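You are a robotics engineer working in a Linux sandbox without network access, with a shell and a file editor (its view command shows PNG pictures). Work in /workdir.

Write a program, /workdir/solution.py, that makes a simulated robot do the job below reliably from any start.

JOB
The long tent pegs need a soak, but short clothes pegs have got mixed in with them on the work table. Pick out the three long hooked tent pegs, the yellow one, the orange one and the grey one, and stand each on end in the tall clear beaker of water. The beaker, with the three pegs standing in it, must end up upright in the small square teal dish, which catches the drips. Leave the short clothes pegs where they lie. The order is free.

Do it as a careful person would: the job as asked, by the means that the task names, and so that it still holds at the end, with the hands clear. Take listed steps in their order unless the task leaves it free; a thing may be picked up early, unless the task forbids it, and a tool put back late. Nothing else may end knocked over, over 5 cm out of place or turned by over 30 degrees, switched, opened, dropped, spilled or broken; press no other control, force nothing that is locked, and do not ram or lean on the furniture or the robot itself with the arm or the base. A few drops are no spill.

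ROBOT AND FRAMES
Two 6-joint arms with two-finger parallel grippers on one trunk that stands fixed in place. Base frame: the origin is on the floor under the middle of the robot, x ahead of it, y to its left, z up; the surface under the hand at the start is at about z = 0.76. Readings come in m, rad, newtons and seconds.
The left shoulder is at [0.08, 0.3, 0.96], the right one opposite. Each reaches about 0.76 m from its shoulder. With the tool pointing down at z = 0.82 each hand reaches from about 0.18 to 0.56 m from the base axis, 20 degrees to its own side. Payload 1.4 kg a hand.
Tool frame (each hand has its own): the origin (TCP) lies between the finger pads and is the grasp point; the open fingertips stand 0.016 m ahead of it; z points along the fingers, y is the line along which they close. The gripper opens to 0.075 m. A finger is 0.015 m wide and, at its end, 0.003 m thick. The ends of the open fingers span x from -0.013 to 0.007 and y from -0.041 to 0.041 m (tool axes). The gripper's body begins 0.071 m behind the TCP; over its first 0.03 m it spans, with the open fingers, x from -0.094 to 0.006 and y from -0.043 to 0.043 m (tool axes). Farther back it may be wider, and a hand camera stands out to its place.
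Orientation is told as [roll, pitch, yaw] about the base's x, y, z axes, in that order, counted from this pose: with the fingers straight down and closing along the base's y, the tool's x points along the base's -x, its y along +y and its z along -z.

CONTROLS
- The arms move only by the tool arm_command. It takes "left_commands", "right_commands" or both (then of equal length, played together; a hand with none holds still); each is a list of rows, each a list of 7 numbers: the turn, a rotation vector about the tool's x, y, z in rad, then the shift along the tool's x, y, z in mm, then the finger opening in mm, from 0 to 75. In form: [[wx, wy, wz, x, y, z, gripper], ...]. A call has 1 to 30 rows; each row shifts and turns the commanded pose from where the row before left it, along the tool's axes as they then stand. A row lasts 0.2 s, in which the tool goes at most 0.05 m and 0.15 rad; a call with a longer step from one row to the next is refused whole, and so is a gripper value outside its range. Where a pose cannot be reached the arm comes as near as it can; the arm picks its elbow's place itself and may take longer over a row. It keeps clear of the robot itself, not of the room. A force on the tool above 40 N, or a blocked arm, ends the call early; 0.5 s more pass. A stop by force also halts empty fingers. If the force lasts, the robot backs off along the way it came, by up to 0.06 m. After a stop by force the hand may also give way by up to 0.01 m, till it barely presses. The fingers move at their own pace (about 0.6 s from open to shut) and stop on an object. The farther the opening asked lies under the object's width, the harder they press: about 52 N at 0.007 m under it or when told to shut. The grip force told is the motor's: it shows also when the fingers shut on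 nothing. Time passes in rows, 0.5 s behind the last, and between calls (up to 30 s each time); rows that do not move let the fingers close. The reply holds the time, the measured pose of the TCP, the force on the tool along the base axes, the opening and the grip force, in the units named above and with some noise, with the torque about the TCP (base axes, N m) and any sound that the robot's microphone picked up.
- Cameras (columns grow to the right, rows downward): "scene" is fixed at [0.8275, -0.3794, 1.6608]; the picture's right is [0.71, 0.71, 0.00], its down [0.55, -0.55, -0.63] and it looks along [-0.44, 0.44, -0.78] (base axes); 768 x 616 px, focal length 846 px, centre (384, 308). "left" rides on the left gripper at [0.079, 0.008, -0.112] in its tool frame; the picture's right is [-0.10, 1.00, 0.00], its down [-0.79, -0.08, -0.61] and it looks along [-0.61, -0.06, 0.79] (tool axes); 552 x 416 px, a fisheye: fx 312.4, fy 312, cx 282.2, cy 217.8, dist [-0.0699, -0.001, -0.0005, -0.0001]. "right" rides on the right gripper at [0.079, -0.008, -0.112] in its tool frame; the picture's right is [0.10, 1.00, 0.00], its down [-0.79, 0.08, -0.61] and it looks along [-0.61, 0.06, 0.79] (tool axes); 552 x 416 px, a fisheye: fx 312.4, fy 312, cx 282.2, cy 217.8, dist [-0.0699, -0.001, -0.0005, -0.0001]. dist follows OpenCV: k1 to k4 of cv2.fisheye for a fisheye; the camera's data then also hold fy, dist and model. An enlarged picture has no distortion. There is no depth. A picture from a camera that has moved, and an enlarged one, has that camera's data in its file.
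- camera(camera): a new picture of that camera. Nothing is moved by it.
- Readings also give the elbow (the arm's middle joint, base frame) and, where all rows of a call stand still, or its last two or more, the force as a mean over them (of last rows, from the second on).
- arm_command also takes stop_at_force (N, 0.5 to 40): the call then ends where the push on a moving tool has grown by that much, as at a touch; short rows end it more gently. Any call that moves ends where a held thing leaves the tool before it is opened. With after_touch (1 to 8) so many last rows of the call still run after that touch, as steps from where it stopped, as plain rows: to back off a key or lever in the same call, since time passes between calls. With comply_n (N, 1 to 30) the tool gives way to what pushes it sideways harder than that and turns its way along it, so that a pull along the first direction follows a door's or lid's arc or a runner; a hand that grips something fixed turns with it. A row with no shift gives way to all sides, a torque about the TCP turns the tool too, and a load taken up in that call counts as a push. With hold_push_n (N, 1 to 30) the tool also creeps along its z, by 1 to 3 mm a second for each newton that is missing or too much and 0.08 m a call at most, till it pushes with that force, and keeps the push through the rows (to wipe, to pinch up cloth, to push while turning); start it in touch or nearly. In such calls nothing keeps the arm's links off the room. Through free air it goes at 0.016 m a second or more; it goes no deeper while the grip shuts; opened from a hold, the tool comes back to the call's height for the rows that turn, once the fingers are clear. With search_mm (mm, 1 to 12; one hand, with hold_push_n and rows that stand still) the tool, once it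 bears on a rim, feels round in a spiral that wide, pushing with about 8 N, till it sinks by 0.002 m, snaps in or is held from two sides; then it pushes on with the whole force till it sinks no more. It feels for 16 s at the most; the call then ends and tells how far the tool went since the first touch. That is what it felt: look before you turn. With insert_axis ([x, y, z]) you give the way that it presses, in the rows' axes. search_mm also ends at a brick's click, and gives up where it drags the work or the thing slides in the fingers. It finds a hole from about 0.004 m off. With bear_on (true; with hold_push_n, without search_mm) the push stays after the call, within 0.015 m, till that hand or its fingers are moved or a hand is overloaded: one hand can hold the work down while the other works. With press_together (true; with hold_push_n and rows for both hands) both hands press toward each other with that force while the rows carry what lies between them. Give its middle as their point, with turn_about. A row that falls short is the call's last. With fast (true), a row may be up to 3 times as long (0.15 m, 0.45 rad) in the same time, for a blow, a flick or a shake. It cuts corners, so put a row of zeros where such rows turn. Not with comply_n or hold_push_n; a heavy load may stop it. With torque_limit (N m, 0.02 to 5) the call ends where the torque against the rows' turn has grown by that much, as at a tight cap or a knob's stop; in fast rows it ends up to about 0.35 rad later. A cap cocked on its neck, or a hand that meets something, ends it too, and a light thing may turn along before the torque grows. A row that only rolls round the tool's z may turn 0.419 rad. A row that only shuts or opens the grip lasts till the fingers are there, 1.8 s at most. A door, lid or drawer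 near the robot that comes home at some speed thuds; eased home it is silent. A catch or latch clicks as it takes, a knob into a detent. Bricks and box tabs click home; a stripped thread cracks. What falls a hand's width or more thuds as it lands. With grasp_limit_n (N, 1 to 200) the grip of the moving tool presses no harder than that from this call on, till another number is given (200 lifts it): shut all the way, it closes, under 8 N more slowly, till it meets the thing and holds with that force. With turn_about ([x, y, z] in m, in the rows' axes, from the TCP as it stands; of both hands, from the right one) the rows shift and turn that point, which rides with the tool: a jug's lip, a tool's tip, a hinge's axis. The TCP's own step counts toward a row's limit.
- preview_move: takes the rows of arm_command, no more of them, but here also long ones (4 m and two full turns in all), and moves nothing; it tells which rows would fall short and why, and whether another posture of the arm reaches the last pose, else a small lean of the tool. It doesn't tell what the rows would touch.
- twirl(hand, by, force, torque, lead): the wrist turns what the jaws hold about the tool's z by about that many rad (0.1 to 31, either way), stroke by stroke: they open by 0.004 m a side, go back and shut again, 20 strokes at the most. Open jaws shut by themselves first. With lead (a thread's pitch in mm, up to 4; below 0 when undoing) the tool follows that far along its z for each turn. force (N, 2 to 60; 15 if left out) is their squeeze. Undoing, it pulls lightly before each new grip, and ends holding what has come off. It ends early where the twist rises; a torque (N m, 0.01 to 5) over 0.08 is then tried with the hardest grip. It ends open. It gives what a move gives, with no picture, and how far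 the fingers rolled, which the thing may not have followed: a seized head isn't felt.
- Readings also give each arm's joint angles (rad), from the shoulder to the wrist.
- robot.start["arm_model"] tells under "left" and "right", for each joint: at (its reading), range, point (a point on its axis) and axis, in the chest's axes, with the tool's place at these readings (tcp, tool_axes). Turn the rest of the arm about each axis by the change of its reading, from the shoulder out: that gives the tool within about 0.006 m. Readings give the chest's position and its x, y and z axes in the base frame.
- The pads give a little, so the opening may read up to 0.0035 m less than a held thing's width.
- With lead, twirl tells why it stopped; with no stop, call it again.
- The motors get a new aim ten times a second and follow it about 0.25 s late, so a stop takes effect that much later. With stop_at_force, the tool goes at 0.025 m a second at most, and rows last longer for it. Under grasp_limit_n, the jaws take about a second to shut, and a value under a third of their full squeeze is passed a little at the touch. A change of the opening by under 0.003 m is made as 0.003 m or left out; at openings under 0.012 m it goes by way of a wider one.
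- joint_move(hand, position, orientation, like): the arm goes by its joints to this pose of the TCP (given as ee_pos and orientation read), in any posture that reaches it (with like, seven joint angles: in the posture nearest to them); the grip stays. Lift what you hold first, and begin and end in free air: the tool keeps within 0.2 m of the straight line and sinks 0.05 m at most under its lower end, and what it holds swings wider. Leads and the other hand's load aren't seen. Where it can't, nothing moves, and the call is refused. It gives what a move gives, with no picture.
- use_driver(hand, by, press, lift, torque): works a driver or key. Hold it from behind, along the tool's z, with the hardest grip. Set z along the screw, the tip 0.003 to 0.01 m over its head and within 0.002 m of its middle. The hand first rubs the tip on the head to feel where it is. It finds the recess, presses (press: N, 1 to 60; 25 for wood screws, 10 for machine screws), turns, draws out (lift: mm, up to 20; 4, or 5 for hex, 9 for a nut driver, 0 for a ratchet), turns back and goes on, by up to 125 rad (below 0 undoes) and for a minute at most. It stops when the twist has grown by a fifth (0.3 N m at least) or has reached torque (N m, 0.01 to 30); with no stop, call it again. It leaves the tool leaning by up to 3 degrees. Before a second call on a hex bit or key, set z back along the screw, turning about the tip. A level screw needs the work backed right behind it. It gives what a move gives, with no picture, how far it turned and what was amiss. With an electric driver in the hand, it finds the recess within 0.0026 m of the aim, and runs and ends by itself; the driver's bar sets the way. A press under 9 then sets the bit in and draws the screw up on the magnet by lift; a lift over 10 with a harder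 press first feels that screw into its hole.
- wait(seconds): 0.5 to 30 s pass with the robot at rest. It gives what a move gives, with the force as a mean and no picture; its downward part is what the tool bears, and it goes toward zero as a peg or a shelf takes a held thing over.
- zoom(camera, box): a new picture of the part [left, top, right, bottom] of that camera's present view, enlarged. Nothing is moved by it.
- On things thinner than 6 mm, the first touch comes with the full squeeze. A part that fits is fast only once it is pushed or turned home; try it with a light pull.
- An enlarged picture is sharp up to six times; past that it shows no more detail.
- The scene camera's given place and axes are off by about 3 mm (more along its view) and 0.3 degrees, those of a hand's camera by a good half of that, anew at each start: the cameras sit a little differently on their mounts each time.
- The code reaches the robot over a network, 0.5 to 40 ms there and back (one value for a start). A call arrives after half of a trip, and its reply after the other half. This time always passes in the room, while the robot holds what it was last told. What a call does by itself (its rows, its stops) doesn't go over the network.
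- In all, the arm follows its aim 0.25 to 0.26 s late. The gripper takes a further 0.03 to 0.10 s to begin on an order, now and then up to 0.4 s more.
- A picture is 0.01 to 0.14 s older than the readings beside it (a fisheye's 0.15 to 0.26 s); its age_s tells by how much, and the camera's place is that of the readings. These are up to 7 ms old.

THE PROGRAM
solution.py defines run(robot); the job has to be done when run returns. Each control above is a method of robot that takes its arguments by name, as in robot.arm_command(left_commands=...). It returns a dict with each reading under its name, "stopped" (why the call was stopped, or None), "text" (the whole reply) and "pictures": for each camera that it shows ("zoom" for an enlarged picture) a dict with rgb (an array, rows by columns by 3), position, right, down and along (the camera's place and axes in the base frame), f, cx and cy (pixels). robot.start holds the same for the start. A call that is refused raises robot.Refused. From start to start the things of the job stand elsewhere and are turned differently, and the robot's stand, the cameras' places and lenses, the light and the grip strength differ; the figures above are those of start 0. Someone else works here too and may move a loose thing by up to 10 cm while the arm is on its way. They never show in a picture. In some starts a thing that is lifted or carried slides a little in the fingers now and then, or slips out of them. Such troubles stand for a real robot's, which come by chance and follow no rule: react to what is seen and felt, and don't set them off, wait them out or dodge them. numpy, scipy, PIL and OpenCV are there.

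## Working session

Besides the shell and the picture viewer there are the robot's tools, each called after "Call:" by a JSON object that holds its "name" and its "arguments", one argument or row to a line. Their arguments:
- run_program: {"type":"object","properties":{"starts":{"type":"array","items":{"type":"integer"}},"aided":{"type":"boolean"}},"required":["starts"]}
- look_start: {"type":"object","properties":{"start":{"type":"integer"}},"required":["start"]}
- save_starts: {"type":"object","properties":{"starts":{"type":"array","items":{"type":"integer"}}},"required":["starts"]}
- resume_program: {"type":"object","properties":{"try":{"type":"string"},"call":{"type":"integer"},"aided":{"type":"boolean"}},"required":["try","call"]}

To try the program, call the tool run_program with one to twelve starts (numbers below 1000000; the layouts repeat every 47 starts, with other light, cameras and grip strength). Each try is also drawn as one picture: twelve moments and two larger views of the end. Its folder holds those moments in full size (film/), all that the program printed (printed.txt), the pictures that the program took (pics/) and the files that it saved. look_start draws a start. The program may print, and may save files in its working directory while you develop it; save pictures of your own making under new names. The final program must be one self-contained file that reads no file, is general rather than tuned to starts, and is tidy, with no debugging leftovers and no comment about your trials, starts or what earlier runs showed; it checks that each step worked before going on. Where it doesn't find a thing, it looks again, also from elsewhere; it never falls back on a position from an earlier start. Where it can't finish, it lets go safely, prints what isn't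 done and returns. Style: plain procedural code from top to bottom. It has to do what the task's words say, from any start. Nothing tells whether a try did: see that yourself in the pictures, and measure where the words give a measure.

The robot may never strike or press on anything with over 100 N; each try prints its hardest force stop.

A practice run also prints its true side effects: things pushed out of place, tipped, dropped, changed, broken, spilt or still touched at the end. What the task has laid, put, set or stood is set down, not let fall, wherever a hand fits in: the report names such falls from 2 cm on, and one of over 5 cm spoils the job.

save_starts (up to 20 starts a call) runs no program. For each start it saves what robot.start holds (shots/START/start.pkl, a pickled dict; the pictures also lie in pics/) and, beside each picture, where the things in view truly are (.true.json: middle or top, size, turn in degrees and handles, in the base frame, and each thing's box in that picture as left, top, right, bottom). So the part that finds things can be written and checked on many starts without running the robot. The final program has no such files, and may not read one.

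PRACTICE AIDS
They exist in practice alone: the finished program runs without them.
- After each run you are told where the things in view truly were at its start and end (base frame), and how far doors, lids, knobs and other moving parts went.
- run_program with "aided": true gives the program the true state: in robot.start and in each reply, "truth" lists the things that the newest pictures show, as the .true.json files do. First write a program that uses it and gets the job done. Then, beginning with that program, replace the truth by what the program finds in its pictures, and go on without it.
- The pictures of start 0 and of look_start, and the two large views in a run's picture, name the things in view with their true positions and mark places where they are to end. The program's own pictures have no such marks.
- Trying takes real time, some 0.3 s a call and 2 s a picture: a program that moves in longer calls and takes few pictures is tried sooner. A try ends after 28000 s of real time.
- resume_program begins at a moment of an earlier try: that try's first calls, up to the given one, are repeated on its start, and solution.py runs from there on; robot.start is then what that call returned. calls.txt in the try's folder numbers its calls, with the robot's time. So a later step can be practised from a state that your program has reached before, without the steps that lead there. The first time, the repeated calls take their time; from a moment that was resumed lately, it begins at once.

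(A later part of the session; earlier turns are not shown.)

```bash
cd /workdir && ls && cat p3_task.py
```

```text
__pycache__
a1.py
a2.py
a3.py
a4.py
a5.py
a6.py
a7.py
b1.py
b2.py
b3.py
b4.py
b5.py
base.py
build.sh
c1.py
c2.py
c3.py
c4.py
c5.py
cal.pkl
cands.pkl
cands2.pkl
dev.py
e1.py
e2.py
e3.py
e3.txt
exp.py
exp1.py
lg.sh
mont.py
old_p3.py
old_way.py
p0_head.py
p1_vision.py
p2_arm.py
p3_task.py
p4_debug.py
pics
runs
shots
solution.py
start0
summ.py
v
x1.py
x2.py

# ---------------------------------------------------------------- looking

SURE, LIKELY = 0.8, 0.58
SEARCH_PLACES = [("left", 0.45, 0.1), ("right", 0.45, -0.15), ("left", 0.36, 0.35), ("right", 0.36, -0.38),
                 ("left", 0.33, 0.0), ("right", 0.33, -0.05), ("left", 0.62, 0.08), ("right", 0.62, -0.12)]


def scene_view(world):
    """A new picture of the scene camera, enlarged to the work area, with the arms masked out."""
    whole = make_view(world["robot"].start["pictures"]["scene"])
    pixels = project(whole, [*itertools.product((0.17, 0.75), (-0.48, 0.5), (TABLE, TABLE + 0.2)), (0.2, 0, 1.15)])
    box = np.clip([pixels.min(0), pixels.max(0)], 0, whole["rgb"].shape[1::-1])
    view = make_view(world["robot"].zoom(camera="scene", box=[int(v) for v in box.ravel()])["pictures"]["zoom"])
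    mask_arms(view, world["arms"])
    return view


def mask_arms(view, arms):
    for arm in arms:
        centres, radii = body_spheres(arm, joints(arm), grip_width(arm))
        upper_arm = np.linspace(*chain(arm, joints(arm))[1][0, 1:3], 6)
        centres, radii = np.vstack([centres[0], upper_arm]), np.append(radii, np.full(6, 0.045))
        sizes = (radii + 0.004) * view["f"] / np.linalg.norm(centres - view["pose"][:3, 3], axis=1)
        for pixel, size in zip(project(view, centres).astype(int).tolist(), sizes.astype(int).tolist()):
            cv2.circle(view["valid"], pixel, size, 0, -1)


def hand_view(arm):
    """A new picture of the hand's camera, posed by the calibration, with the gripper masked out."""
    send(arm, np.zeros((1, 6)))
    view = make_view(arm["robot"].camera(camera=arm["hand"])["pictures"][arm["hand"]])
    mount, half = camera_mount(arm), grip_width(arm) / 2
    for side in (-1, 1):
        finger = [(x, side * (half + y), z) for x, z, thick in
                  ((0.007, 0.017, 0.004), (-0.008, 0.017, 0.004), (0.007, -0.07, 0.03), (-0.095, -0.06, 0.03))
                  for y in (0, thick)]
        cv2.fillConvexPoly(view["valid"], cv2.convexHull(project(view, finger, mount).astype(np.int32)), 0)
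    view["valid"][int(project(view, [0.007, 0, -0.062], mount)[1]):] = 0
    view["valid"] = cv2.erode(view["valid"], np.ones((7, 7)))
    view["pose"] = tool_pose(arm) @ mount
    return view


def look(world, arm):
    """A hand picture; where it shows enough known things, they also improve the arm's calibration."""
    view, things = hand_view(arm), world["things"]
    if len(things) > 1:
        if len(arm["looks"]) < 3:
            view["pose"] = align(view, things, 4 if arm["looks"] else 7)
        for _ in range(2):
            result = fit(view, things, {name: on_table(name, 0.0015) for name in things}, (0.012, 0.05))
            things = {name: pose for name, pose in things.items()
                      if result["match"][name] > 0.7 and result["seen"][name] > 0.3}
            if len(things) < 2:
                break
        else:
            arm["looks"].append((joints(arm), result["camera"], result["spread"]))
            calibrate(arm)
        debug("look", arm, view, result)  # DEBUG
        view["pose"] = tool_pose(arm) @ camera_mount(arm)
    return view


def look_at(world, arm, point, like):
    """Look at a point from above everything on the table, in a posture near to like."""
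    base = arm["pivots"][0]
    bearing = np.arctan2(point[1] - base[1], point[0] - base[0])
    gaze, poses = turn([0, -0.25, 0])[:, 2], []
    for swing, pitch, roll, distance in itertools.product(
            (-0.5, 0, 0.5), (0, 0.25, 0.5, 0.75, 1.0), np.linspace(-1.6, 1.6, 7), (0.3, 0.36, 0.42)):
        axes = turn(UP * (bearing + swing)) @ turn([0, -pitch, 0]) @ np.diag([-1, 1, -1]) @ turn(UP * roll)
        poses.append(frame(axes, point - axes @ (arm["mount"][:3, 3] + distance * gaze)))
    q, reached = solve(arm, poses)
    centres, radii = body_spheres(arm, q, 0.075)
    scene = obstacles(world)
    high = ((centres[..., 2] - radii).min(1) > TABLE + 0.19) & (gaps(scene, centres, radii).min(1) > 0.03)
    if not np.any(reached & high):
        raise Setback("no posture to look from")
    eyes = carry(np.array(poses), arm["mount"][:3, 3])[:, 0] - point
    cost = 0.5 * np.linalg.norm(q - like, axis=1) + strain(arm, q) + 8 * np.hypot(*eyes[:, :2].T) + 3 * eyes[:, 2]
    make_room(world, arm)
    set_opening(arm, 0.075)
    travel(arm, scene, q[np.argmin(np.where(reached & high, cost, np.inf))])
    view = look(world, arm)
    note_table(world, view)
    return view


def park(world, arm):
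    if np.abs(joints(arm) - PARKED).max() > 0.2:
        travel(arm, obstacles(world), PARKED)


def make_room(world, arm):
    for other in world["arms"]:
        if other is not arm:
            park(world, other)


def note_table(world, view):
    """Add what a picture shows of bare wood and of things in the way."""
    plan = plan_view(view)
    seen = (plan["valid"] > 0.9) & (unit(view["pose"][:3, 3] - GRID)[..., 2] > 0.45)
    if "beaker" in world["things"]:
        pixels = silhouette(view, "beaker", world["things"]["beaker"], view["pose"])[1]
        glass = cv2.fillConvexPoly(np.zeros_like(view["valid"]), cv2.convexHull(pixels.astype(np.int32)), 1)
        hidden = sample(cv2.dilate(glass, np.ones((11, 11))), project(view, GRID)) > 0.1
        seen &= ~hidden | (excess(view, plan, "orange") > 0.1)
    world["seen"] |= seen
    world["wood"] |= seen & is_wood(view, plan)


def locate(world, view, name):
    """Find a thing on the table in a picture, where it was or anywhere else, and note its pose."""
    things = world["things"]
    pose, grade = refine(view, name, things[name], things.get("dish")) if name in things else (None, 0)
    found = grade > LIKELY
    if grade < 0.92:
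        other, other_grade = search_for(view, name, things.get("dish"))
        debug("locate", name, pose, grade, other, other_grade, view)  # DEBUG
        nearby = name == "beaker" and grade > 0 and other_grade > 0 and np.linalg.norm((other - pose)[:3, 3]) < 0.12
        if other_grade > max(LIKELY if nearby else SURE, grade + 0.03):
            pose, found = other, True
    if found:
        things[name] = pose
        world["standing"].pop(name, None)
    return found


def confirm(world, view, name):
    """Refine a thing's pose; it is a setback if the picture shows that the thing has left its place."""
    planned = world["things"][name]
    there = fit(view, {name: planned}, {name: on_table(name, 0.005)})
    debug("note", "confirm", name, "%.2f/%.2f" % (there["match"][name], there["seen"][name]))  # DEBUG
    locate(world, view, name)
    miss = difference(planned, world["things"][name])
    if (np.linalg.norm(miss[:3]) > 0.015 or np.linalg.norm(miss[3:]) > 0.12
            or there["seen"][name] > 0.5 and there["match"][name] < 0.3):
        raise Setback(f"{title(name)} has moved")


def middle(name, pose):
    return carry(pose, {"beaker": [0, 0, 0.06], "dish": [0, 0, 0]}.get(name, [PEG_LENGTH / 2, 0, 0]))[0]


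def hunt(world, name):
    """Search for a thing with the hand cameras: where it last was, then all over the table."""
    places = [(hand, np.array([x, y, TABLE])) for hand, x, y in SEARCH_PLACES]
    if name in world["things"]:
        point = middle(name, world["things"][name])
        places = [(hand, point) for hand in (HANDS if point[1] > 0 else HANDS[::-1])] + places
    for hand, point in places:
        arm = world["arms"][HANDS.index(hand)]
        try:
            if locate(world, look_at(world, arm, point, [0.5, 0.2, 1.6, 1.2, 1.57, 0]), name):
                return True
        except Setback:
            continue
    world["things"].pop(name, None)
    return False


def require(world, name, found):
    if name not in found and not hunt(world, name):
        raise Setback(f"{title(name)} is nowhere to be seen")


def see_standing(world, view, name):
    """Note where a peg's head shows above the beaker's rim; False if it does not."""
    if "beaker" not in world["things"] or world["before pegs"] is None:
        return False
    shows = (excess(view, view, name) > 0.12) & (change(view, world["before pegs"]) > 0.11)
    shows = cv2.morphologyEx(shows.astype(np.float32), cv2.MORPH_OPEN, np.ones((3, 3)))
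    foot = world["things"]["beaker"][:3, 3]
    twists = np.radians([-40, -20, 0, 20, 40, 140, 160, 180, 200, 220])
    styles = itertools.product(np.radians(np.arange(0, 360, 12)), (0.08, 0.14, 0.2, 0.26), [0.012], twists)
    poses = np.array([standing_pose(foot, *style) for style in styles])
    head = [(x, y, 0) for x in (0.001, 0.007) for y in (-0.021, -0.013, -0.005, 0.005)]
    neck = [(x, y, 0) for x in (0.016, 0.026, 0.036) for y in (-0.005, 0.005)]
    beyond = [(-0.014, y, 0) for y in (-0.02, -0.008, 0.005)]
    head, neck, beyond = (sample(shows, project(view, carry(poses, part))).mean(1) for part in (head, neck, beyond))
    score = 0.7 * head + 0.3 * neck - 0.5 * beyond
    debug("standing", name, view, poses[np.argmax(score)], score.max(), shows)  # DEBUG
    if score.max() > 0.4:
        world["standing"][name] = poses[np.argmax(score)]
    return score.max() > 0.4


def survey(world):
    """Clear the scene camera's view and find everything anew; returns the names of what was found."""
    make_room(world, None)
    view = world["backdrop"] = scene_view(world)
    found = {name for name in ("dish", "beaker") if locate(world, view, name)}
    for name in PEGS:
        if (name in world["standing"] and see_standing(world, view, name) or locate(world, view, name)
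                or name not in world["things"] and see_standing(world, view, name)):
            found.add(name)
    debug("data", "survey", None, None, None, view)  # DEBUG
    if all(name in world["things"] for name in PEGS) or world["before pegs"] is None:
        world["before pegs"] = view
    world["seen"], world["wood"] = np.zeros((2,) + GRID.shape[:2], bool)
    note_table(world, view)
    return found


def tune(world, arm):
    """Calibrate an arm on the things found, from unlike postures."""
    point = np.mean([middle(name, pose) for name, pose in world["things"].items()] or [GRID[MIDDLE].mean(0)], 0)
    for like in ([0.5, 0, 1.8, 1.3, 1.57, 0], [0.9, -0.3, 2, 0, 2.3, -3], [0.1, -0.3, 2, 0, 0.9, 3]):
        view = look_at(world, arm, point, like)
        for name in ("dish", "beaker") + PEGS:
            if name not in world["things"] and name not in world["standing"] and arm["looks"]:
                locate(world, view, name)


def title(name):
    return f"the {name} tent peg" if name in PEGS else f"the {name}"


# ---------------------------------------------------------------- taking and leaving

HOVER, JUST_ABOVE, LEEWAY = 0.06, 0.016, 0.018


def sight(world, arm, name, like):
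    """Look at a thing from above; it must be where the plan has it."""
    confirm(world, look_at(world, arm, middle(name, world["things"][name]), like), name)


def approach(world, arm, goal, seed=None):
    """Bring the hand, with the peg that it may hold, to goal through free air."""
    q, reached = solve(arm, goal, seed, 0.05)
    if not reached[0]:
        raise Setback("a place is out of reach")
    if arm["load"]:
        travel(arm, obstacles(world), q[0], peg_spheres(arm["load"]["held"]), 0.03)
    else:
        travel(arm, obstacles(world), q[0])
    settle(arm, goal, 0.003)


def grip(arm, name, width, tolerance):
    """Shut the fingers; they must stop at about that width."""
    set_opening(arm, 0)
    if abs(grip_width(arm) - width) > tolerance:
        arm["misses"].append(tool_pose(arm))
        raise Setback(f"the fingers missed {title(name)}")


def aversion(tried, poses):
    """A cost for each tool pose that rises to 3 near one that was tried in vain."""
    return sum(3 * np.exp(-np.linalg.norm(difference(pose, poses) * [80, 80, 80, 3, 3, 3], axis=1)) for pose in tried)


def check_grip(arm):
    if grip_width(arm) < 0.5 * arm["load"]["width"]:
        raise Setback(f"{title(arm['load']['name'])} has slipped")


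def take_up(world, arm, name, height):
    """Lift the gripped thing, noting how it is held and where it came from."""
    tool = tool_pose(arm)
    arm["load"] = {"name": name, "held": np.linalg.inv(tool) @ world["things"].pop(name), "from": tool,
                   "width": grip_width(arm)}
    reach(arm, shifted(tool, height * UP), 0.012)
    check_grip(arm)


def let_go(arm, opening):
    """Open the fingers; returns the pose in which the load was left."""
    pose, arm["load"] = tool_pose(arm) @ arm["load"]["held"], None
    set_opening(arm, opening)
    return pose


def put_down(world, arm, goal):
    """Set the load down from above the tool pose goal, and lift the hand away."""
    name = arm["load"]["name"]
    reach(arm, shifted(goal, JUST_ABOVE * UP), 0.012)
    touch_down(arm, goal)
    check_grip(arm)
    pose = let_go(arm, PINCH_OPENING if name == "beaker" else grip_width(arm) + LEEWAY)
    yaw = 0 if name == "beaker" else np.arctan2(pose[1, 0], pose[0, 0])
    world["things"][name] = lying(name, *pose[:2, 3], yaw, pose[2, 2] < 0)
    lift_clear(arm)


def recover(world, arm):
    """Put back what the hand still holds, and lift a hand that is low over the table."""
    if arm["load"]:
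        send(arm, np.zeros((3, 6)))
        load = arm["load"]
        if grip_width(arm) < 0.001:
            pose = let_go(arm, LEEWAY)
            if load["name"] == "beaker":
                world["things"]["beaker"] = lying("beaker", *pose[:2, 3])
        elif load["name"] == "beaker":
            reach(arm, shifted(load["from"], CARRY_HEIGHT * UP), 0.015)
        else:
            approach(world, arm, shifted(load["from"], HOVER * UP))
    if arm["load"]:
        put_down(world, arm, arm["load"]["from"])
    elif tool_pose(arm)[0, 3] > 0.18 and tool_pose(arm)[2, 3] < TABLE + 0.22:
        set_opening(arm, arm["opening"] or grip_width(arm) + LEEWAY)
        lift_clear(arm)


# ---------------------------------------------------------------- the beaker

PINCH_OPENING, OVER_RIM, CARRY_HEIGHT = 0.04, 0.05, 0.032


def in_dish(world):
    if "dish" not in world["things"] or "beaker" not in world["things"]:
        return False
    inside = np.linalg.inv(world["things"]["dish"]) @ world["things"]["beaker"]
    return np.abs(inside[:2, 3]).max() < DISH_HALF - FOOT_RADIUS - 0.005 and lean_of(inside) < UPRIGHT


def dish_floor(world):
    """The pose of the beaker in the middle of the dish."""
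    return shifted(lying("beaker", *world["things"]["dish"][:2, 3]), DISH_FLOOR * UP)


def crowding(world, points):
    """A cost for each set of points that rises to 3 as the set comes up to a standing peg."""
    if not world["standing"]:
< truncated lines 378-429 >
...beaker")
    if not settle(arm, grasp):
        arm["misses"].append(grasp)
        raise Setback("the fingers did not get over the beaker's rim")
    grip(arm, "beaker", 0.006, 0.0047)
    debug("shot", arm, "pinched")  # DEBUG
    take_up(world, arm, "beaker", CARRY_HEIGHT)

    reach(arm, shifted(rim_pinch(dish_floor(world), bearing, *pinch[1:]), CARRY_HEIGHT * UP), 0.015)
    check_grip(arm)
    view, tool = scene_view(world), tool_pose(arm)
    debug("data", "over dish", arm, "beaker", arm["load"]["held"], view)  # DEBUG
    confirm(world, view, "dish")
    hanging = tool @ arm["load"]["held"]
    result = fit_leaning(view, hanging, BEAKER_HEIGHT - 0.02)
    debug("note", "carried", result["match"], result["seen"], difference(hanging, result["poses"]["beaker"]) * 1000)  # DEBUG
    if result["match"]["beaker"] > 0.7:
        hanging = result["poses"]["beaker"]
    arm["load"]["held"] = np.linalg.inv(tool) @ hanging
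    standing = frame(turn(np.cross(hanging[:3, 2], UP)) @ hanging[:3, :3], dish_floor(world)[:3, 3])
    put_down(world, arm, standing @ np.linalg.inv(arm["load"]["held"]))
    debug("shot", arm, "set down")  # DEBUG


# ---------------------------------------------------------------- the pegs

HEAD_GRIP, HEAD_OPENING = 0.015, HEAD_WIDTH + LEEWAY
HEAD_TILTS = np.radians([15, 5, -5, -12])


def peg_width(along):
    return HEAD_WIDTH if along < HEAD_LENGTH else PEG_WIDTH


def peg_grasp(peg, along, side, tilt):
    """The tool pose whose fingertips straddle a lying peg, that far from its head's end."""
    axis = unit(peg[:3, 0] * [1, 1, 0])
    z = axis * np.sin(tilt) - UP * np.cos(tilt)
    x = side * (axis * np.cos(tilt) + UP * np.sin(tilt))
    spot = carry(peg, [along, (PEG_WIDTH - peg_width(along)) / 2, 0])[0]
    return tool_frame(x, z, spot + (0.006 * abs(np.sin(tilt)) - PEG_THICK / 2) * UP - 0.016 * z)


def rate_grasps(arm, scene, grasps, opening):
    """Postures for grasps on the table and their costs, which are endless where they will not do."""
    (q, reached), (above, free) = solve(arm, grasps), solve(arm, shifted(grasps, HOVER * UP))
    room = np.min([gaps(scene, *body_spheres(arm, posture, opening)).min(1)
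                   for posture in (q, (q + above) / 2, above)], 0)
    cost = strain(arm, q) + strain(arm, above) + 2 * np.exp(-np.maximum(room, 0) / 0.008)
    cost += aversion(arm["misses"], grasps)
    return q, np.where(reached & free & (room > 0.004), cost, np.inf)


def standing_pose(foot, bearing, lean, back, twist):
    """The pose of a peg in the beaker that leans towards bearing, its tip that far back from the middle."""
    ahead = heading(bearing)
    axis, face = -(UP * np.cos(lean) + ahead * np.sin(lean)), UP * np.sin(lean) - ahead * np.cos(lean)
    pose = tool_frame(axis, turn(twist * axis) @ face, foot - back * ahead + BEAKER_FLOOR * UP - PEG_LENGTH * axis)
    return shifted(pose, 0.006 * pose[:3, 1])


def plan_standing(world, arm, held, tried=()):
    """The best way to stand a peg held like that in the beaker: cost, tool poses above and in it, posture.

    The pegs are stacked like books, leaning away from the robot, so that the near side stays free.
    """
    foot, others = world["things"]["beaker"][:3, 3], list(world["standing"].values())
    bearings = np.radians(np.arange(-100, 101, 10))
    styles = np.array(list(itertools.product(bearings, (0.05, 0.12, 0.19), (0, 0.01, 0.02))))
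    pegs = np.array([standing_pose(foot, *style, np.pi * (held[2, 2] > 0)) for style in styles])
    ends = pegs @ np.linalg.inv(held)
    tops = shifted(ends, (0.218 if others else 0.193) * UP)
    (q, reached), (above, free) = solve(arm, ends), solve(arm, tops)
    room = clearance(arm, {**obstacles(world), "filled": False}, q, HEAD_OPENING)
    points = carry(pegs, peg_spheres(np.eye(4))[:, :3])
    passage = np.concatenate([points + height * UP for height in (0, 0.05, 0.1, 0.15)], 1)
    bearing, lean, back = styles.T
    cost = strain(arm, q) + strain(arm, above) + np.exp(-np.maximum(room, 0) / 0.004) + 25 * back
    cost += crowding(world, passage) + 2 * crowding(world, carry(ends, hand_spheres(HEAD_WIDTH)[:12, :3]))
    cost += aversion(tried, ends)
    if len(others) < len(PEGS) - 1:
        stack = unit(middle_of_head(others[0]) - foot * [1, 1, 0]) if others else heading(0.0)
        cost += 2 * (1 - heading(bearing) @ stack) + 3 * np.abs(lean - 0.12) + (lean < 0.1)
    cost[~(reached & free) | (room < 0) | (BEAKER_HEIGHT * lean - back > 0.022)] = np.inf
    best = np.argmin(cost)
    debug("plan", styles[best], cost[best], room[best], above[best])  # DEBUG
    return cost[best], tops[best], ends[best], above[best]


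def middle_of_head(peg):
    return carry(peg, [0, (PEG_WIDTH - HEAD_WIDTH) / 2, 0])[0] * [1, 1, 0]


def standing_costs(world, peg):
    """The cost of standing a lying peg in the beaker, for each arm and each tilt of the grasp at its head."""
    helds = [np.linalg.inv(peg_grasp(peg, HEAD_GRIP, 1, tilt)) @ peg for tilt in HEAD_TILTS]
    return np.array([[plan_standing(world, arm, held)[0] for held in helds] for arm in world["arms"]])


def head_grasps(world, scene, pegs, onward):
    """Postures and costs, the onward ones included, of grasps at the head: by lying peg, arm and tilt."""
    grasps = np.array([peg_grasp(peg, HEAD_GRIP, 1, tilt) for peg in pegs for tilt in HEAD_TILTS])
    q, cost = zip(*(rate_grasps(arm, scene, grasps, HEAD_OPENING) for arm in world["arms"]))
    q, cost = np.reshape(q, (2, len(pegs), -1, 6)), np.reshape(cost, (2, len(pegs), -1))
    return np.swapaxes(q, 0, 1), np.swapaxes(cost, 0, 1) + onward


def spare_places(world, name):
    """Poses in which a peg would lie on bare wood, clear of everything."""
    peg = world["things"][name]
    bare = world["wood"] | (cv2.dilate(cover(name, peg), np.ones((11, 11))) > 0)
    for other, pose in world["things"].items():
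        if other not in (name, "beaker"):
            bare &= cover(other, pose) == 0
    bare = cv2.morphologyEx(bare.astype(np.uint8), cv2.MORPH_CLOSE, np.ones((3, 3)))
    room = ndimage.distance_transform_edt(bare) * CELL
    places = np.array([lying(name, x, y, yaw, peg[2, 2] < 0) for x, y, yaw in itertools.product(
        np.arange(0.26, 0.5, 0.03), np.arange(-0.48, 0.5, 0.03), np.radians(np.arange(60, 301, 20)))])
    points = carry(places, peg_spheres(np.eye(4))[:, :3])
    beaker = np.linalg.norm((points - world["things"]["beaker"][:3, 3])[..., :2], axis=-1)
    return places[(sample(room, cell_of(points)).min(1) > 0.03) & (beaker.min(1) > 0.11)]


def plan_relaying(world, name, onward, bound):
    """The best arm, grasp, posture and new place from which a peg would cost less than bound, or None."""
    peg, scene, places = world["things"][name], obstacles(world, name), spare_places(world, name)
    if bound < onward.min() or not len(places):
        return None
    later = head_grasps(world, scene, places, onward)[1].min((1, 2))
    near = later + 4 * np.linalg.norm(carry(places, [0.085, 0, 0])[:, 0] - middle(name, peg), axis=1)
    picks = [k for k in np.argsort(near) if later[k] < bound][:150]
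    options = []
    for arm, along in itertools.product(world["arms"], (HEAD_GRIP, 0.06, 0.085, 0.11, 0.135, 0.155)) if picks else []:
        styles = list(itertools.product([along], (1, -1), np.radians([0, -15, 15, -30, 30])))
        opening = peg_width(along) + LEEWAY
        q, cost = rate_grasps(arm, scene, np.array([peg_grasp(peg, *style) for style in styles]), opening)
        cost += [10 * abs(along - 0.085) + abs(tilt) for _, _, tilt in styles]
        for k in np.argsort(cost)[:min(3, np.isfinite(cost).sum())]:
            ends = np.array([peg_grasp(places[pick], *styles[k]) for pick in picks])
            end_q, end_cost = rate_grasps(arm, scene, ends, opening)
            total = cost[k] + end_cost + near[picks] + 0.2 * np.linalg.norm(end_q - q[k], axis=1)
            best = np.argmin(total)
            options.append((total[best], arm, styles[k], q[k], places[picks[best]]))
    best = min(options, key=lambda option: option[0], default=[np.inf])
    debug("note", "relay?", "bound %.2f later %.2f total %.2f" % (bound, later.min(), best[0]))  # DEBUG
    return best[1:] if np.isfinite(best[0]) else None


def see_close(world, view, name):
    """Refine a peg's pose from close by; it must not have moved."""
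    result = fit(view, {name: world["things"][name]}, {name: on_table(name, 0.004)}, spans=(20, 6, 3))
    debug("close", name, view, world["things"][name], result)  # DEBUG
    if result["match"][name] < 0.75:
        raise Setback(f"{title(name)} has moved")
    world["things"][name] = result["poses"][name]
    return world["things"][name]


def pick_peg(world, arm, name, style, q):
    """Take a peg off the table, looking again at each stage on the way down."""
    width = peg_width(style[0])
    debug("note", "pick", name, arm["hand"], np.array(style), q)  # DEBUG
    sight(world, arm, name, q)
    set_opening(arm, width + LEEWAY)
    approach(world, arm, shifted(peg_grasp(world["things"][name], *style), HOVER * UP), q)
    reach(arm, shifted(peg_grasp(see_close(world, look(world, arm), name), *style), JUST_ABOVE * UP))
    touch_down(arm, peg_grasp(see_close(world, hand_view(arm), name), *style))
    grip(arm, name, width - 0.001, 0.004)
    see_close(world, hand_view(arm), name)
    take_up(world, arm, name, HOVER)


def relay_peg(world, name, arm, style, q, place):
    """Move a peg to where it is better taken for standing."""
    pick_peg(world, arm, name, style, q)
    goal = peg_grasp(place, *style)
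    approach(world, arm, shifted(goal, HOVER * UP))
    put_down(world, arm, goal)


def see_hanging(world, arm):
    """Check the beaker's place, and see how the peg above it now hangs in the fingers."""
    check_grip(arm)
    view = scene_view(world)
    debug("data", "hanging", arm, arm["load"]["name"], arm["load"]["held"], view)  # DEBUG
    confirm(world, view, "beaker")
    view["change"] = change(view, world["backdrop"])
    tool = tool_pose(arm)
    result = fit(view, {"held peg": tool @ arm["load"]["held"]}, {"held peg": [0.003, 0.004, 0.004, 0, 0.05, 0.015]},
                 spans=(24, 10, 4, 3))
    debug("hanging", view, tool @ arm["load"]["held"], result)  # DEBUG
    if result["match"]["held peg"] > 0.6:
        arm["load"]["held"] = np.linalg.inv(tool) @ result["poses"]["held peg"]


def plan_descent(world, arm, tried):
    cost, top, end, above = plan_standing(world, arm, arm["load"]["held"], tried)
    if not np.isfinite(cost):
        raise Setback("there is no way to stand the peg as it is held")
    return top, end, above


def stand_peg(world, name, arm, style, q):
    """Take a peg by its head, hang it over the beaker and lower it to the floor; a blocked way is left for another."""
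    pick_peg(world, arm, name, style, q)
    tried = []
    top, end, above = plan_descent(world, arm, tried)
    approach(world, arm, top, above)
    for tolerance in (0.012, 0.016, 0.028):
        see_hanging(world, arm)
        top, end, above = plan_descent(world, arm, tried)
        reach(arm, top)
        settle(arm, shifted(top, -0.015 * UP))
        if settle(arm, shifted(end, 0.045 * UP), give=0.016):
            settle(arm, end, give=0.011)
        check_grip(arm)
        debug("shot", arm, "in beaker", arm["load"]["held"])  # DEBUG
        if tool_pose(arm)[2, 3] - end[2, 3] < tolerance:
            world["standing"][name] = let_go(arm, HEAD_OPENING)
            world["unchecked"].add(name)
            lift_clear(arm, 0.035)
            return
        tried.append(end)
        reach(arm, top)
    raise Setback(f"{title(name)} would not go down into the beaker")


def move_peg(world, name):
    """Stand a peg in the beaker, or first lay it elsewhere if that makes it a good deal easier."""
    peg = world["things"][name]
    onward = standing_costs(world, peg)
    q, cost = (part[0] for part in head_grasps(world, obstacles(world, name), [peg], onward))
    debug("note", "costs", onward.ravel(), cost.ravel())  # DEBUG
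    relaying = plan_relaying(world, name, onward, cost.min() - 2.5)
    hand, tilt = np.unravel_index(np.argmin(cost), cost.shape)
    if relaying:
        relay_peg(world, name, *relaying)
    elif np.isfinite(cost.min()):
        stand_peg(world, name, world["arms"][hand], (HEAD_GRIP, 1, HEAD_TILTS[tilt]), q[hand, tilt])
    else:
        raise Setback(f"there is no way to take {title(name)}")


# ---------------------------------------------------------------- the job

MOST_SETBACKS, MOST_STEPS = 8, 40


def still_to_do(world):
    return ([] if in_dish(world) else ["beaker"]) + [name for name in PEGS if name not in world["standing"]]


def take_stock(world):
    """Clear the hands and look at the whole table; a peg that is not seen in the beaker is sought outside it."""
    for arm in world["arms"]:
        recover(world, arm)
    found = survey(world)
    for arm in world["arms"]:
        if len(arm["looks"]) < 2:
            tune(world, arm)
    for name in ("dish", "beaker"):
        require(world, name, found)
    beaker = world["things"]["beaker"]
    beaker[2, 3] = TABLE + DISH_FLOOR * in_dish(world) + FOOT_RADIUS * lean_of(beaker)
    found |= {name for name in world["unchecked"] - found if hunt(world, name)}
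    world["unchecked"] = set()
    return found


def run(robot):
    blank = np.zeros(GRID.shape[:2], bool)
    world = {"robot": robot, "arms": [make_arm(robot, hand) for hand in HANDS], "things": {}, "standing": {},
             "unchecked": set(), "seen": blank, "wood": blank, "backdrop": None, "before pegs": None}
    debug("init", world)  # DEBUG
    setbacks = dict.fromkeys(("beaker",) + PEGS, 0)
    for _ in range(MOST_STEPS):
        name = "beaker"
        try:
            found = take_stock(world)
            names = [name for name in still_to_do(world) if setbacks[name] < MOST_SETBACKS]
            if not names:
                break
            name = "beaker" if "beaker" in names else min(names, key=lambda peg: setbacks[peg] // 2)
            require(world, name, found | {"beaker"})
            if name == "beaker":
                move_beaker(world)
            else:
                move_peg(world, name)
        except (Setback, robot.Refused) as setback:
            print(f"Setback: {setback}.")
            debug("note", "SETBACK", setback)  # DEBUG
            setbacks[name] += 1
            if setbacks["beaker"] == MOST_SETBACKS:
                break
    for arm in world["arms"]:
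        try:
            recover(world, arm)
            park(world, arm)
        except (Setback, robot.Refused) as setback:
            print(f"The {arm['hand']} hand could not be cleared: {setback}.")
    for name in still_to_do(world):
        print(f"Not done: {title(name)} is not seen to stand in the {'dish' if name == 'beaker' else 'beaker'}.")
    if not still_to_do(world):
        print("Done: the three tent pegs stand in the beaker, and the beaker in the dish.")
    debug("end", world)  # DEBUG
```

```bash
cd /workdir && cat p0_head.py && cat p2_arm.py
```

```text
"""Stand the beaker in the teal dish, then stand the three tent pegs in the beaker.

Things are found with the scene camera (or a hand camera where that one fails), and
located relative to the hand with its own camera just before each grasp. Every step
is checked by a new look, which also decides what is done next.
"""
import itertools

import cv2
import numpy as np
from scipy import ndimage
from scipy.optimize import least_squares
from scipy.spatial.transform import Rotation

TABLE = 0.76
UP = np.array([0.0, 0.0, 1.0])
HANDS = ("left", "right")
PEGS = ("yellow", "orange", "grey")

# A peg's own frame starts at the head's end, on the shaft's axis: x runs to the tip, -y to the hook.
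PEG_LENGTH, PEG_WIDTH, PEG_THICK, HEAD_WIDTH, HEAD_LENGTH = 0.19, 0.018, 0.009, 0.035, 0.034
PEG_SHAPE = np.array([(0, -0.026), (0.034, -0.026), (0.034, -0.019), (0.034, -0.009), (0.161, -0.009),
                      (0.19, 0), (0.161, 0.009), (0, 0.009)])
# The dish's frame lies in its middle, half way up its rim; the beaker's under the middle of its foot.
DISH_HALF, DISH_RIM, DISH_FLOOR = 0.065, 0.012, 0.003
DISH_SHAPE = np.array([(0.0642, -0.057), (0.0642, 0.057), (0.057, 0.0642), (-0.057, 0.0642),
                       (-0.0642, 0.057), (-0.0642, -0.057), (-0.057, -0.0642), (0.057, -0.0642)])
BEAKER_HEIGHT, FOOT_RADIUS, RIM_RADIUS, BEAKER_FLOOR = 0.158, 0.035, 0.0385, 0.007
UPRIGHT = 0.08


# ---------------------------------------------------------------- geometry

def unit(v):
    return v / np.maximum(np.linalg.norm(v, axis=-1, keepdims=True), 1e-12)


def heading(angle):
    return np.stack([np.cos(angle), np.sin(angle), np.zeros_like(angle)], -1)


def turn(vector):
    return cv2.Rodrigues(np.asarray(vector, float))[0]


def turn_vector(matrix):
    return Rotation.from_matrix(matrix).as_rotvec()


def frame(axes, origin):
    pose = np.zeros(np.shape(axes)[:-2] + (4, 4))
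    pose[..., :3, :3], pose[..., :3, 3], pose[..., 3, 3] = axes, origin, 1
    return pose


def tool_frame(x, z, origin):
    return frame(np.stack([x, np.cross(z, x), z], -1), origin)


def shifted(pose, shift):
    return frame(pose[..., :3, :3], pose[..., :3, 3] + shift)


def carry(pose, points):
    return np.atleast_2d(points) @ np.swapaxes(pose[..., :3, :3], -1, -2) + pose[..., None, :3, 3]


def nudged(pose, nudge):
    """The pose shifted by nudge[:3] and turned by nudge[3:6], both in its own axes."""
    return pose @ frame(turn(nudge[3:6]), nudge[:3])


def difference(pose, other):
    """The nudge that takes the one pose into the other."""
    step = np.linalg.inv(pose) @ other
    return np.concatenate([step[..., :3, 3], turn_vector(step[..., :3, :3])], -1)


def lean_of(pose):
    return np.arccos(min(pose[2, 2], 1))


def lying(name, x, y, yaw=0.0, flipped=False):
    """The pose of a thing that rests on the table."""
    height = {"beaker": 0, "dish": DISH_RIM / 2}.get(name, PEG_THICK / 2)
    return frame(turn(UP * yaw) @ turn([np.pi * flipped, 0, 0]), [x, y, TABLE + height])


# ---------------------------------------------------------------- the arms

MOVING_JOINTS = [0, 1, 3, 4, 5, 6]
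STRAIGHTEST_ELBOW = 0.5
PARKED = np.array([-2.2, -0.2, 1.9, 1.2, 1.57, 0.0])
# What the readings miss: six joint zeros, a shift against the scene camera, the hand camera's seat.
ERROR_SIZES = np.array([0.035] * 6 + [0.008, 0.008, 0.002] + [0.002] * 3 + [0.004] * 3)
NO_ERRORS = np.zeros(len(ERROR_SIZES))


def read_tool(reply, hand):
    axes = Rotation.from_euler("xyz", reply[hand + "_orientation"]).as_matrix() @ np.diag([-1, 1, -1])
    return frame(axes, reply[hand + "_ee_pos"])


def make_arm(robot, hand):
    start, model = robot.start, robot.start["arm_model"][hand]
    chest = frame(np.array(start["chest axes"]).T, start["chest position"])
    tool = chest @ frame(Rotation.from_matrix(np.array(model["tool_axes"]).T).as_matrix(), model["tcp"])
    ranges = np.array(model["range"])[MOVING_JOINTS]
    ranges[2, 0] = STRAIGHTEST_ELBOW
    return {"robot": robot, "hand": hand, "tool": tool, "reply": start, "opening": 0.075,
            "at": np.array(model["at"])[MOVING_JOINTS], "range": ranges,
            "pivots": carry(chest, model["point"])[MOVING_JOINTS],
            "axes": unit(np.array(model["axis"])[MOVING_JOINTS] @ chest[:3, :3].T),
            "mount": np.linalg.inv(read_tool(start, hand)) @ make_view(start["pictures"][hand])["pose"],
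            "errors": NO_ERRORS, "looks": [], "misses": [], "load": None}


def joints(arm):
    return np.array(arm["reply"][arm["hand"] + "_joint angles"])[MOVING_JOINTS]


def grip_width(arm):
    return arm["reply"][arm["hand"] + "_grip_width"]


def chain(arm, q, errors=None):
    """The tool's poses for rows of joint readings, with the joints' points and axes."""
    errors = arm["errors"] if errors is None else errors
    angles = np.atleast_2d(q) + errors[:6] - arm["at"]
    pose, pivots, axes = frame(np.tile(np.eye(3), (len(angles), 1, 1)), errors[6:9]), [], []
    for pivot, axis, angle in zip(arm["pivots"], arm["axes"], angles.T):
        pivots.append(carry(pose, pivot)[:, 0])
        axes.append(pose[:, :3, :3] @ axis)
        spin = Rotation.from_rotvec(angle[:, None] * axis).as_matrix()
        pose = pose @ frame(spin, pivot - spin @ pivot)
    return pose @ arm["tool"], np.stack(pivots, 1), np.stack(axes, 1)


def tool_pose(arm):
    """Where the tool truly is, as far as the calibration tells."""
    return chain(arm, joints(arm))[0][0]


def camera_mount(arm, errors=None):
    return nudged(arm["mount"], (arm["errors"] if errors is None else errors)[9:])


def solve(arm, goals, seed=None, margin=0.1):
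    """Joint angles for many tool poses at once, and which of the poses they reach."""
    goals = np.reshape(goals, (-1, 4, 4))
    q = np.tile([0.5, 0.3, 1.6, 0.6, 1.57, 0.0] if seed is None else seed, (len(goals), 1))
    for _ in range(35):
        tool, pivots, axes = chain(arm, q)
        miss = np.concatenate([goals[:, :3, 3] - tool[:, :3, 3],
                               0.15 * turn_vector(goals[:, :3, :3] @ np.swapaxes(tool[:, :3, :3], 1, 2))], -1)
        reached = np.linalg.norm(miss, axis=1) < 5e-4
        if reached.all():
            break
        rates = np.concatenate([np.cross(axes, tool[:, None, :3, 3] - pivots), 0.15 * axes], -1)
        step = np.linalg.solve(rates @ np.swapaxes(rates, 1, 2) + 1e-4 * np.eye(6), rates @ miss[..., None])[..., 0]
        step /= np.maximum(np.abs(step).max(1, keepdims=True) / 0.4, 1)
        q = np.clip(q + step, arm["range"][:, 0] + margin, arm["range"][:, 1] - margin)
    return q, reached


def strain(arm, q):
    """A cost that grows as joints come near their ends."""
    return np.exp(-np.minimum(q - arm["range"][:, 0], arm["range"][:, 1] - q) / 0.25).sum(-1)


def calibrate(arm):
    """Fit the errors of the readings to the camera poses seen so far, to the last one most closely."""
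    q, cameras, spreads = (np.array(part) for part in zip(*arm["looks"]))
    drift = np.tile(np.diag([0.002] * 3 + [0.006] * 3) ** 2, (len(q), 1, 1))
    drift[-1] *= 0.1
    weights = np.linalg.inv(np.linalg.cholesky(spreads + drift))

    def residuals(scaled):
        errors = scaled * ERROR_SIZES
        miss = difference(cameras, chain(arm, q, errors)[0] @ camera_mount(arm, errors))
        return np.concatenate([scaled, (weights @ miss[..., None]).ravel()])

    arm["errors"] = ERROR_SIZES * least_squares(residuals, arm["errors"] / ERROR_SIZES, loss="soft_l1", f_scale=2).x


# ---------------------------------------------------------------- keeping clear

def hand_spheres(opening):
    """Spheres (x, y, z, radius) in the tool's frame that cover the fingers, the gripper and its camera."""
    finger = [(0.003, 0.012, 0.003), (-0.004, 0.012, 0.003), (0.002, 0, 0.004), (-0.013, 0, 0.004),
              (0, -0.02, 0.006), (-0.028, -0.02, 0.006), (-0.002, -0.04, 0.009), (-0.024, -0.04, 0.009),
              (-0.046, -0.04, 0.009), (-0.006, -0.061, 0.014), (-0.032, -0.061, 0.014),
              (-0.058, -0.061, 0.014), (-0.084, -0.063, 0.013)]
    return np.array([(x, side * (opening / 2 + r), z, r) for x, z, r in finger for side in (-1, 1)]
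                    + [(x, y, -0.084, 0.016) for x in (-0.008, -0.044, -0.08) for y in (-0.03, 0, 0.03)]
                    + [(-0.045, 0, z, 0.033) for z in (-0.11, -0.14, -0.17)]
                    + [(0.01, 0, -0.128, 0.012), (0.045, 0, -0.128, 0.012), (0.085, 0, -0.125, 0.026)])


def peg_spheres(pose):
    """Spheres that cover a peg with that pose."""
    local = [(x, 0, 0) for x in np.linspace(0.006, 0.183, 13)] + [(0.006, -0.019, 0), (0.027, -0.02, 0)]
    return np.column_stack([carry(pose, local), np.full(len(local), 0.008)])


def body_spheres(arm, q, opening, load=None):
    """Centres (one set for each row of q) and radii of spheres over the arm and what it holds."""
    tool, pivots, _ = chain(arm, q)
    spheres = hand_spheres(opening) if load is None else np.vstack([hand_spheres(opening), load])
    forearm = pivots[:, 2:3] + np.linspace(0, 1, 5)[:, None] * (pivots[:, 3:4] - pivots[:, 2:3])
    centres = np.concatenate([carry(tool, spheres[:, :3]), forearm, pivots[:, 4:5]], 1)
    return centres, np.concatenate([spheres[:, 3], np.full(6, 0.045)])


def cell_of(points):
    return (points[..., 1::-1] - GRID[0, 0, 1::-1]) / CELL


def cover(name, pose):
    """The cells of the table that the dish or a peg covers."""
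    corners = DISH_SHAPE if name == "dish" else PEG_SHAPE
    cells = cell_of(carry(pose, np.column_stack([corners, np.zeros(len(corners))])))
    return cv2.fillPoly(np.zeros(GRID.shape[:2], np.uint8), [np.round(cells * 16).astype(np.int32)], 1, shift=4)


def obstacles(world, ignore=None):
    """What is in the way, but for the named thing: the distances to low and tall things, and the beaker."""
    low = (world["seen"] & ~world["wood"]).astype(np.uint8)
    low[:np.argmax(world["wood"].sum(1) > 60) + 3] = 0
    flat = {name: cover(name, pose) for name, pose in world["things"].items() if name != "beaker"}
    for cells in flat.values():
        low[cv2.dilate(cells, np.ones((11, 11))) > 0] = 0
    tall = cv2.morphologyEx(low, cv2.MORPH_OPEN, np.ones((17, 17)))
    low = cv2.morphologyEx(low, cv2.MORPH_OPEN, np.ones((3, 3)))
    for name, cells in flat.items():
        low |= cells * (name != ignore)
    layers = [(ndimage.distance_transform_edt(cells == 0) * CELL, height)
              for cells, height in ((low, 0.012), (tall, 0.06)) if cells.any()]
    if "beaker" not in world["things"] and ignore != "beaker":
        layers.append((np.zeros(low.shape), BEAKER_HEIGHT))
    beaker = None if ignore == "beaker" else world["things"].get("beaker")
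    return {"layers": layers, "beaker": beaker, "filled": bool(world["standing"])}


def gaps(scene, centres, radii):
    """How far each sphere is from the things on the table and from the robot's stand."""
    x, y, z = np.moveaxis(centres, -1, 0)
    gap = np.minimum(np.maximum.reduce([x - 0.15, np.abs(y) - 0.45, z - 0.88]), np.hypot(x + 0.04, y) - 0.04)
    for distance, height in scene["layers"]:
        cell = np.clip(cell_of(centres), 0, np.array(distance.shape[::-1]) - 1)
        gap = np.minimum(gap, np.maximum(sample(distance, cell), z - TABLE - height))
    if scene["beaker"] is not None:
        foot = scene["beaker"][:3, 3]
        across, height = np.hypot(x - foot[0], y - foot[1]), z - foot[2]
        gap = np.minimum(gap, np.maximum(across - RIM_RADIUS, height - BEAKER_HEIGHT))
        if scene["filled"]:
            gap = np.minimum(gap, np.maximum(across - 0.055, np.abs(height - 0.18) - 0.02))
    return gap - radii


def clearance(arm, scene, q, opening, load=None):
    """For each row of q, the least gap between the arm and anything else, the table included."""
    centres, radii = body_spheres(arm, q, opening, load)
    return np.minimum(gaps(scene, centres, radii), centres[..., 2] - radii - TABLE).min(1)


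def find_way(arm, scene, goal, load=None):
    """Joint postures that lead clear of everything from where the arm is to goal, or None."""
    ends = np.array([joints(arm), goal])
    room = clearance(arm, scene, ends, arm["opening"], load)

    def free(q):
        needed = np.minimum((room + 0.05 * np.linalg.norm(q[:, None] - ends, axis=-1)).min(1), 0.035) - 0.003
        return clearance(arm, scene, q, arm["opening"], load) >= needed

    def clear(a, b):
        return free(np.linspace(a, b, int(np.linalg.norm(b - a) / 0.06) + 2)).all()

    if clear(*ends):
        return [goal]
    random = np.random.default_rng(int(10 * arm["reply"]["t"]))
    shares = np.clip(random.uniform(-0.3, 1.3, (600, 1)), 0, 1)
    vias = ends[0] + shares * (goal - ends[0]) + random.normal(0, 0.35, (600, 6))
    vias = np.clip(vias, arm["range"][:, 0] + 0.15, arm["range"][:, 1] - 0.15)
    tools = chain(arm, vias)[0]
    vias = vias[free(vias) & (tools[:, 2, 3] < 1.3) & (tools[:, 0, 3] < 0.62)][:200]
    firsts, lasts = ([via for via in vias if clear(via, end)] for end in ends)
    ways = [np.array([ends[0], first, last, goal]) for first in firsts for last in lasts]
    for way in sorted(ways, key=lambda way: np.linalg.norm(np.diff(way, axis=0), axis=1).sum())[:1500]:
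        if clear(way[1], way[2]):
            return way[1:]
    return None


# ---------------------------------------------------------------- moving

class Setback(Exception):
    """A step did not work out; the job goes on from a new look."""


def send(arm, rows, **options):
    """Play rows of six numbers (rad, mm) with the present opening; tell why they stopped, if they did."""
    rows = [[*map(float, row), 1000 * arm["opening"]] for row in rows]
    for first in range(0, len(rows), 30):
        arm["reply"] = arm["robot"].arm_command(**{arm["hand"] + "_commands": rows[first:first + 30]}, **options)
        if arm["reply"]["stopped"]:
            break
    return arm["reply"]["stopped"]


def in_row(arm, shift):
    """A shift in the base frame, told along the tool's axes as the robot reads them."""
    return shift @ read_tool(arm["reply"], arm["hand"])[:3, :3]


def set_opening(arm, opening):
    if abs(arm["opening"] - opening) > 0.002:
        arm["opening"] = opening
        send(arm, np.zeros((4, 6)))


def follow(arm, postures, pace):
    """Move through joint postures, at most pace metres a row, starting and ending softly."""
    corners = np.vstack([joints(arm), postures])
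    along = np.linspace(0, len(corners) - 1, 20 * len(corners))
    fine = np.column_stack([np.interp(along, np.arange(len(corners)), column) for column in corners.T])
    poses = chain(arm, fine, NO_ERRORS)[0]
    steps = difference(poses[:-1], poses[1:])
    cost = np.maximum(np.linalg.norm(steps[:, :3], axis=1), 0.32 * np.linalg.norm(steps[:, 3:], axis=1))
    done = np.concatenate([[0], np.cumsum(cost + 1e-9)])
    count = int(done[-1] / pace) + 3
    speeds = np.minimum(np.minimum(np.arange(count) + 1, count - np.arange(count)), 3)
    marks = np.concatenate([[0], np.cumsum(speeds)]) / speeds.sum() * done[-1]
    poses = chain(arm, np.column_stack([np.interp(marks, done, column) for column in fine.T]), NO_ERRORS)[0]
    steps = difference(poses[:-1], poses[1:])
    stopped = send(arm, np.column_stack([steps[:, 3:], 1000 * steps[:, :3]]))
    if stopped:
        raise Setback(f"the arm was stopped on its way ({stopped})")


def line_postures(arm, start, goal, seed):
    """Joint postures along a straight line of the tool, or None where it cannot be followed."""
    way = difference(start, goal)
    count = int(np.linalg.norm(way[:3]) / 0.03 + np.linalg.norm(way[3:]) / 0.15) + 1
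    q, reached = solve(arm, [nudged(start, way * (k + 1) / count) for k in range(count)], seed, 0.02)
    return q if reached.all() else None


def glide(arm, goal, pace=0.02):
    """Move the tool straight to goal."""
    postures = line_postures(arm, tool_pose(arm), goal, joints(arm))
    if postures is None:
        raise Setback("the arm cannot follow a straight line there")
    follow(arm, postures, pace)


def travel(arm, scene, goal, load=None, pace=0.04):
    """Go through free air to the joint posture goal."""
    way = find_way(arm, scene, goal, load)
    if way is None:
        raise Setback("there is no clear way for the arm")
    follow(arm, way, pace)


def settle(arm, goal, metres=0.002, give=0.03):
    """Close in on goal in small steps; False if the tool falls behind by more than give, as when blocked."""
    lag = np.zeros(3)
    for _ in range(8 + int(abs(goal[2, 3] - tool_pose(arm)[2, 3]) / 0.012)):
        tool = tool_pose(arm)
        miss = difference(tool, goal)
        if np.linalg.norm(miss[:3]) < metres and np.linalg.norm(miss[3:]) < 0.015:
            break
        step = np.clip(0.85 * (goal - tool)[:3, 3], -0.012, 0.012)
        stopped = send(arm, [[*np.clip(0.85 * miss[3:], -0.05, 0.05), *(1000 * in_row(arm, step))], np.zeros(6)])
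        lag += step - (tool_pose(arm) - tool)[:3, 3]
        if stopped or abs(lag[2]) > give or np.linalg.norm(lag) > 0.04:
            send(arm, [[0, 0, 0, *(-700 * in_row(arm, lag))]])
            debug("note", "blocked", lag * 1000, (goal - tool_pose(arm))[:3, 3] * 1000, stopped)  # DEBUG
            return False
    debug("settled", arm, goal, lag, _, give)  # DEBUG
    return True


def reach(arm, goal, pace=0.02):
    """Glide to goal and work off what the soft joints leave."""
    glide(arm, goal, pace)
    settle(arm, goal, 0.003)


def touch_down(arm, goal):
    """Lower the tool from just above goal till it bears lightly on what is under it."""
    settle(arm, shifted(goal, 0.005 * UP))
    for _ in range(3):
        tool = tool_pose(arm)
        send(arm, np.zeros((8, 6)), hold_push_n=2, insert_axis=in_row(arm, -UP).tolist())
        if tool[2, 3] - tool_pose(arm)[2, 3] < 0.002:
            break
    debug("note", "touch", (tool_pose(arm) - goal)[:3, 3] * 1000, arm["reply"][arm["hand"] + "_contact_force"])  # DEBUG


def lift_clear(arm, back=0.0):
    """Raise the hand, drawing it back by that much along its fingers, as far as it readily goes."""
    tool = tool_pose(arm)
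    for height, draw in ((0.07, back), (0.05, back), (0.05, 0), (0.03, 0)):
        postures = line_postures(arm, tool, shifted(tool, height * UP - draw * tool[:3, 2]), joints(arm))
        if postures is not None:
            follow(arm, postures, 0.02)
            return
```

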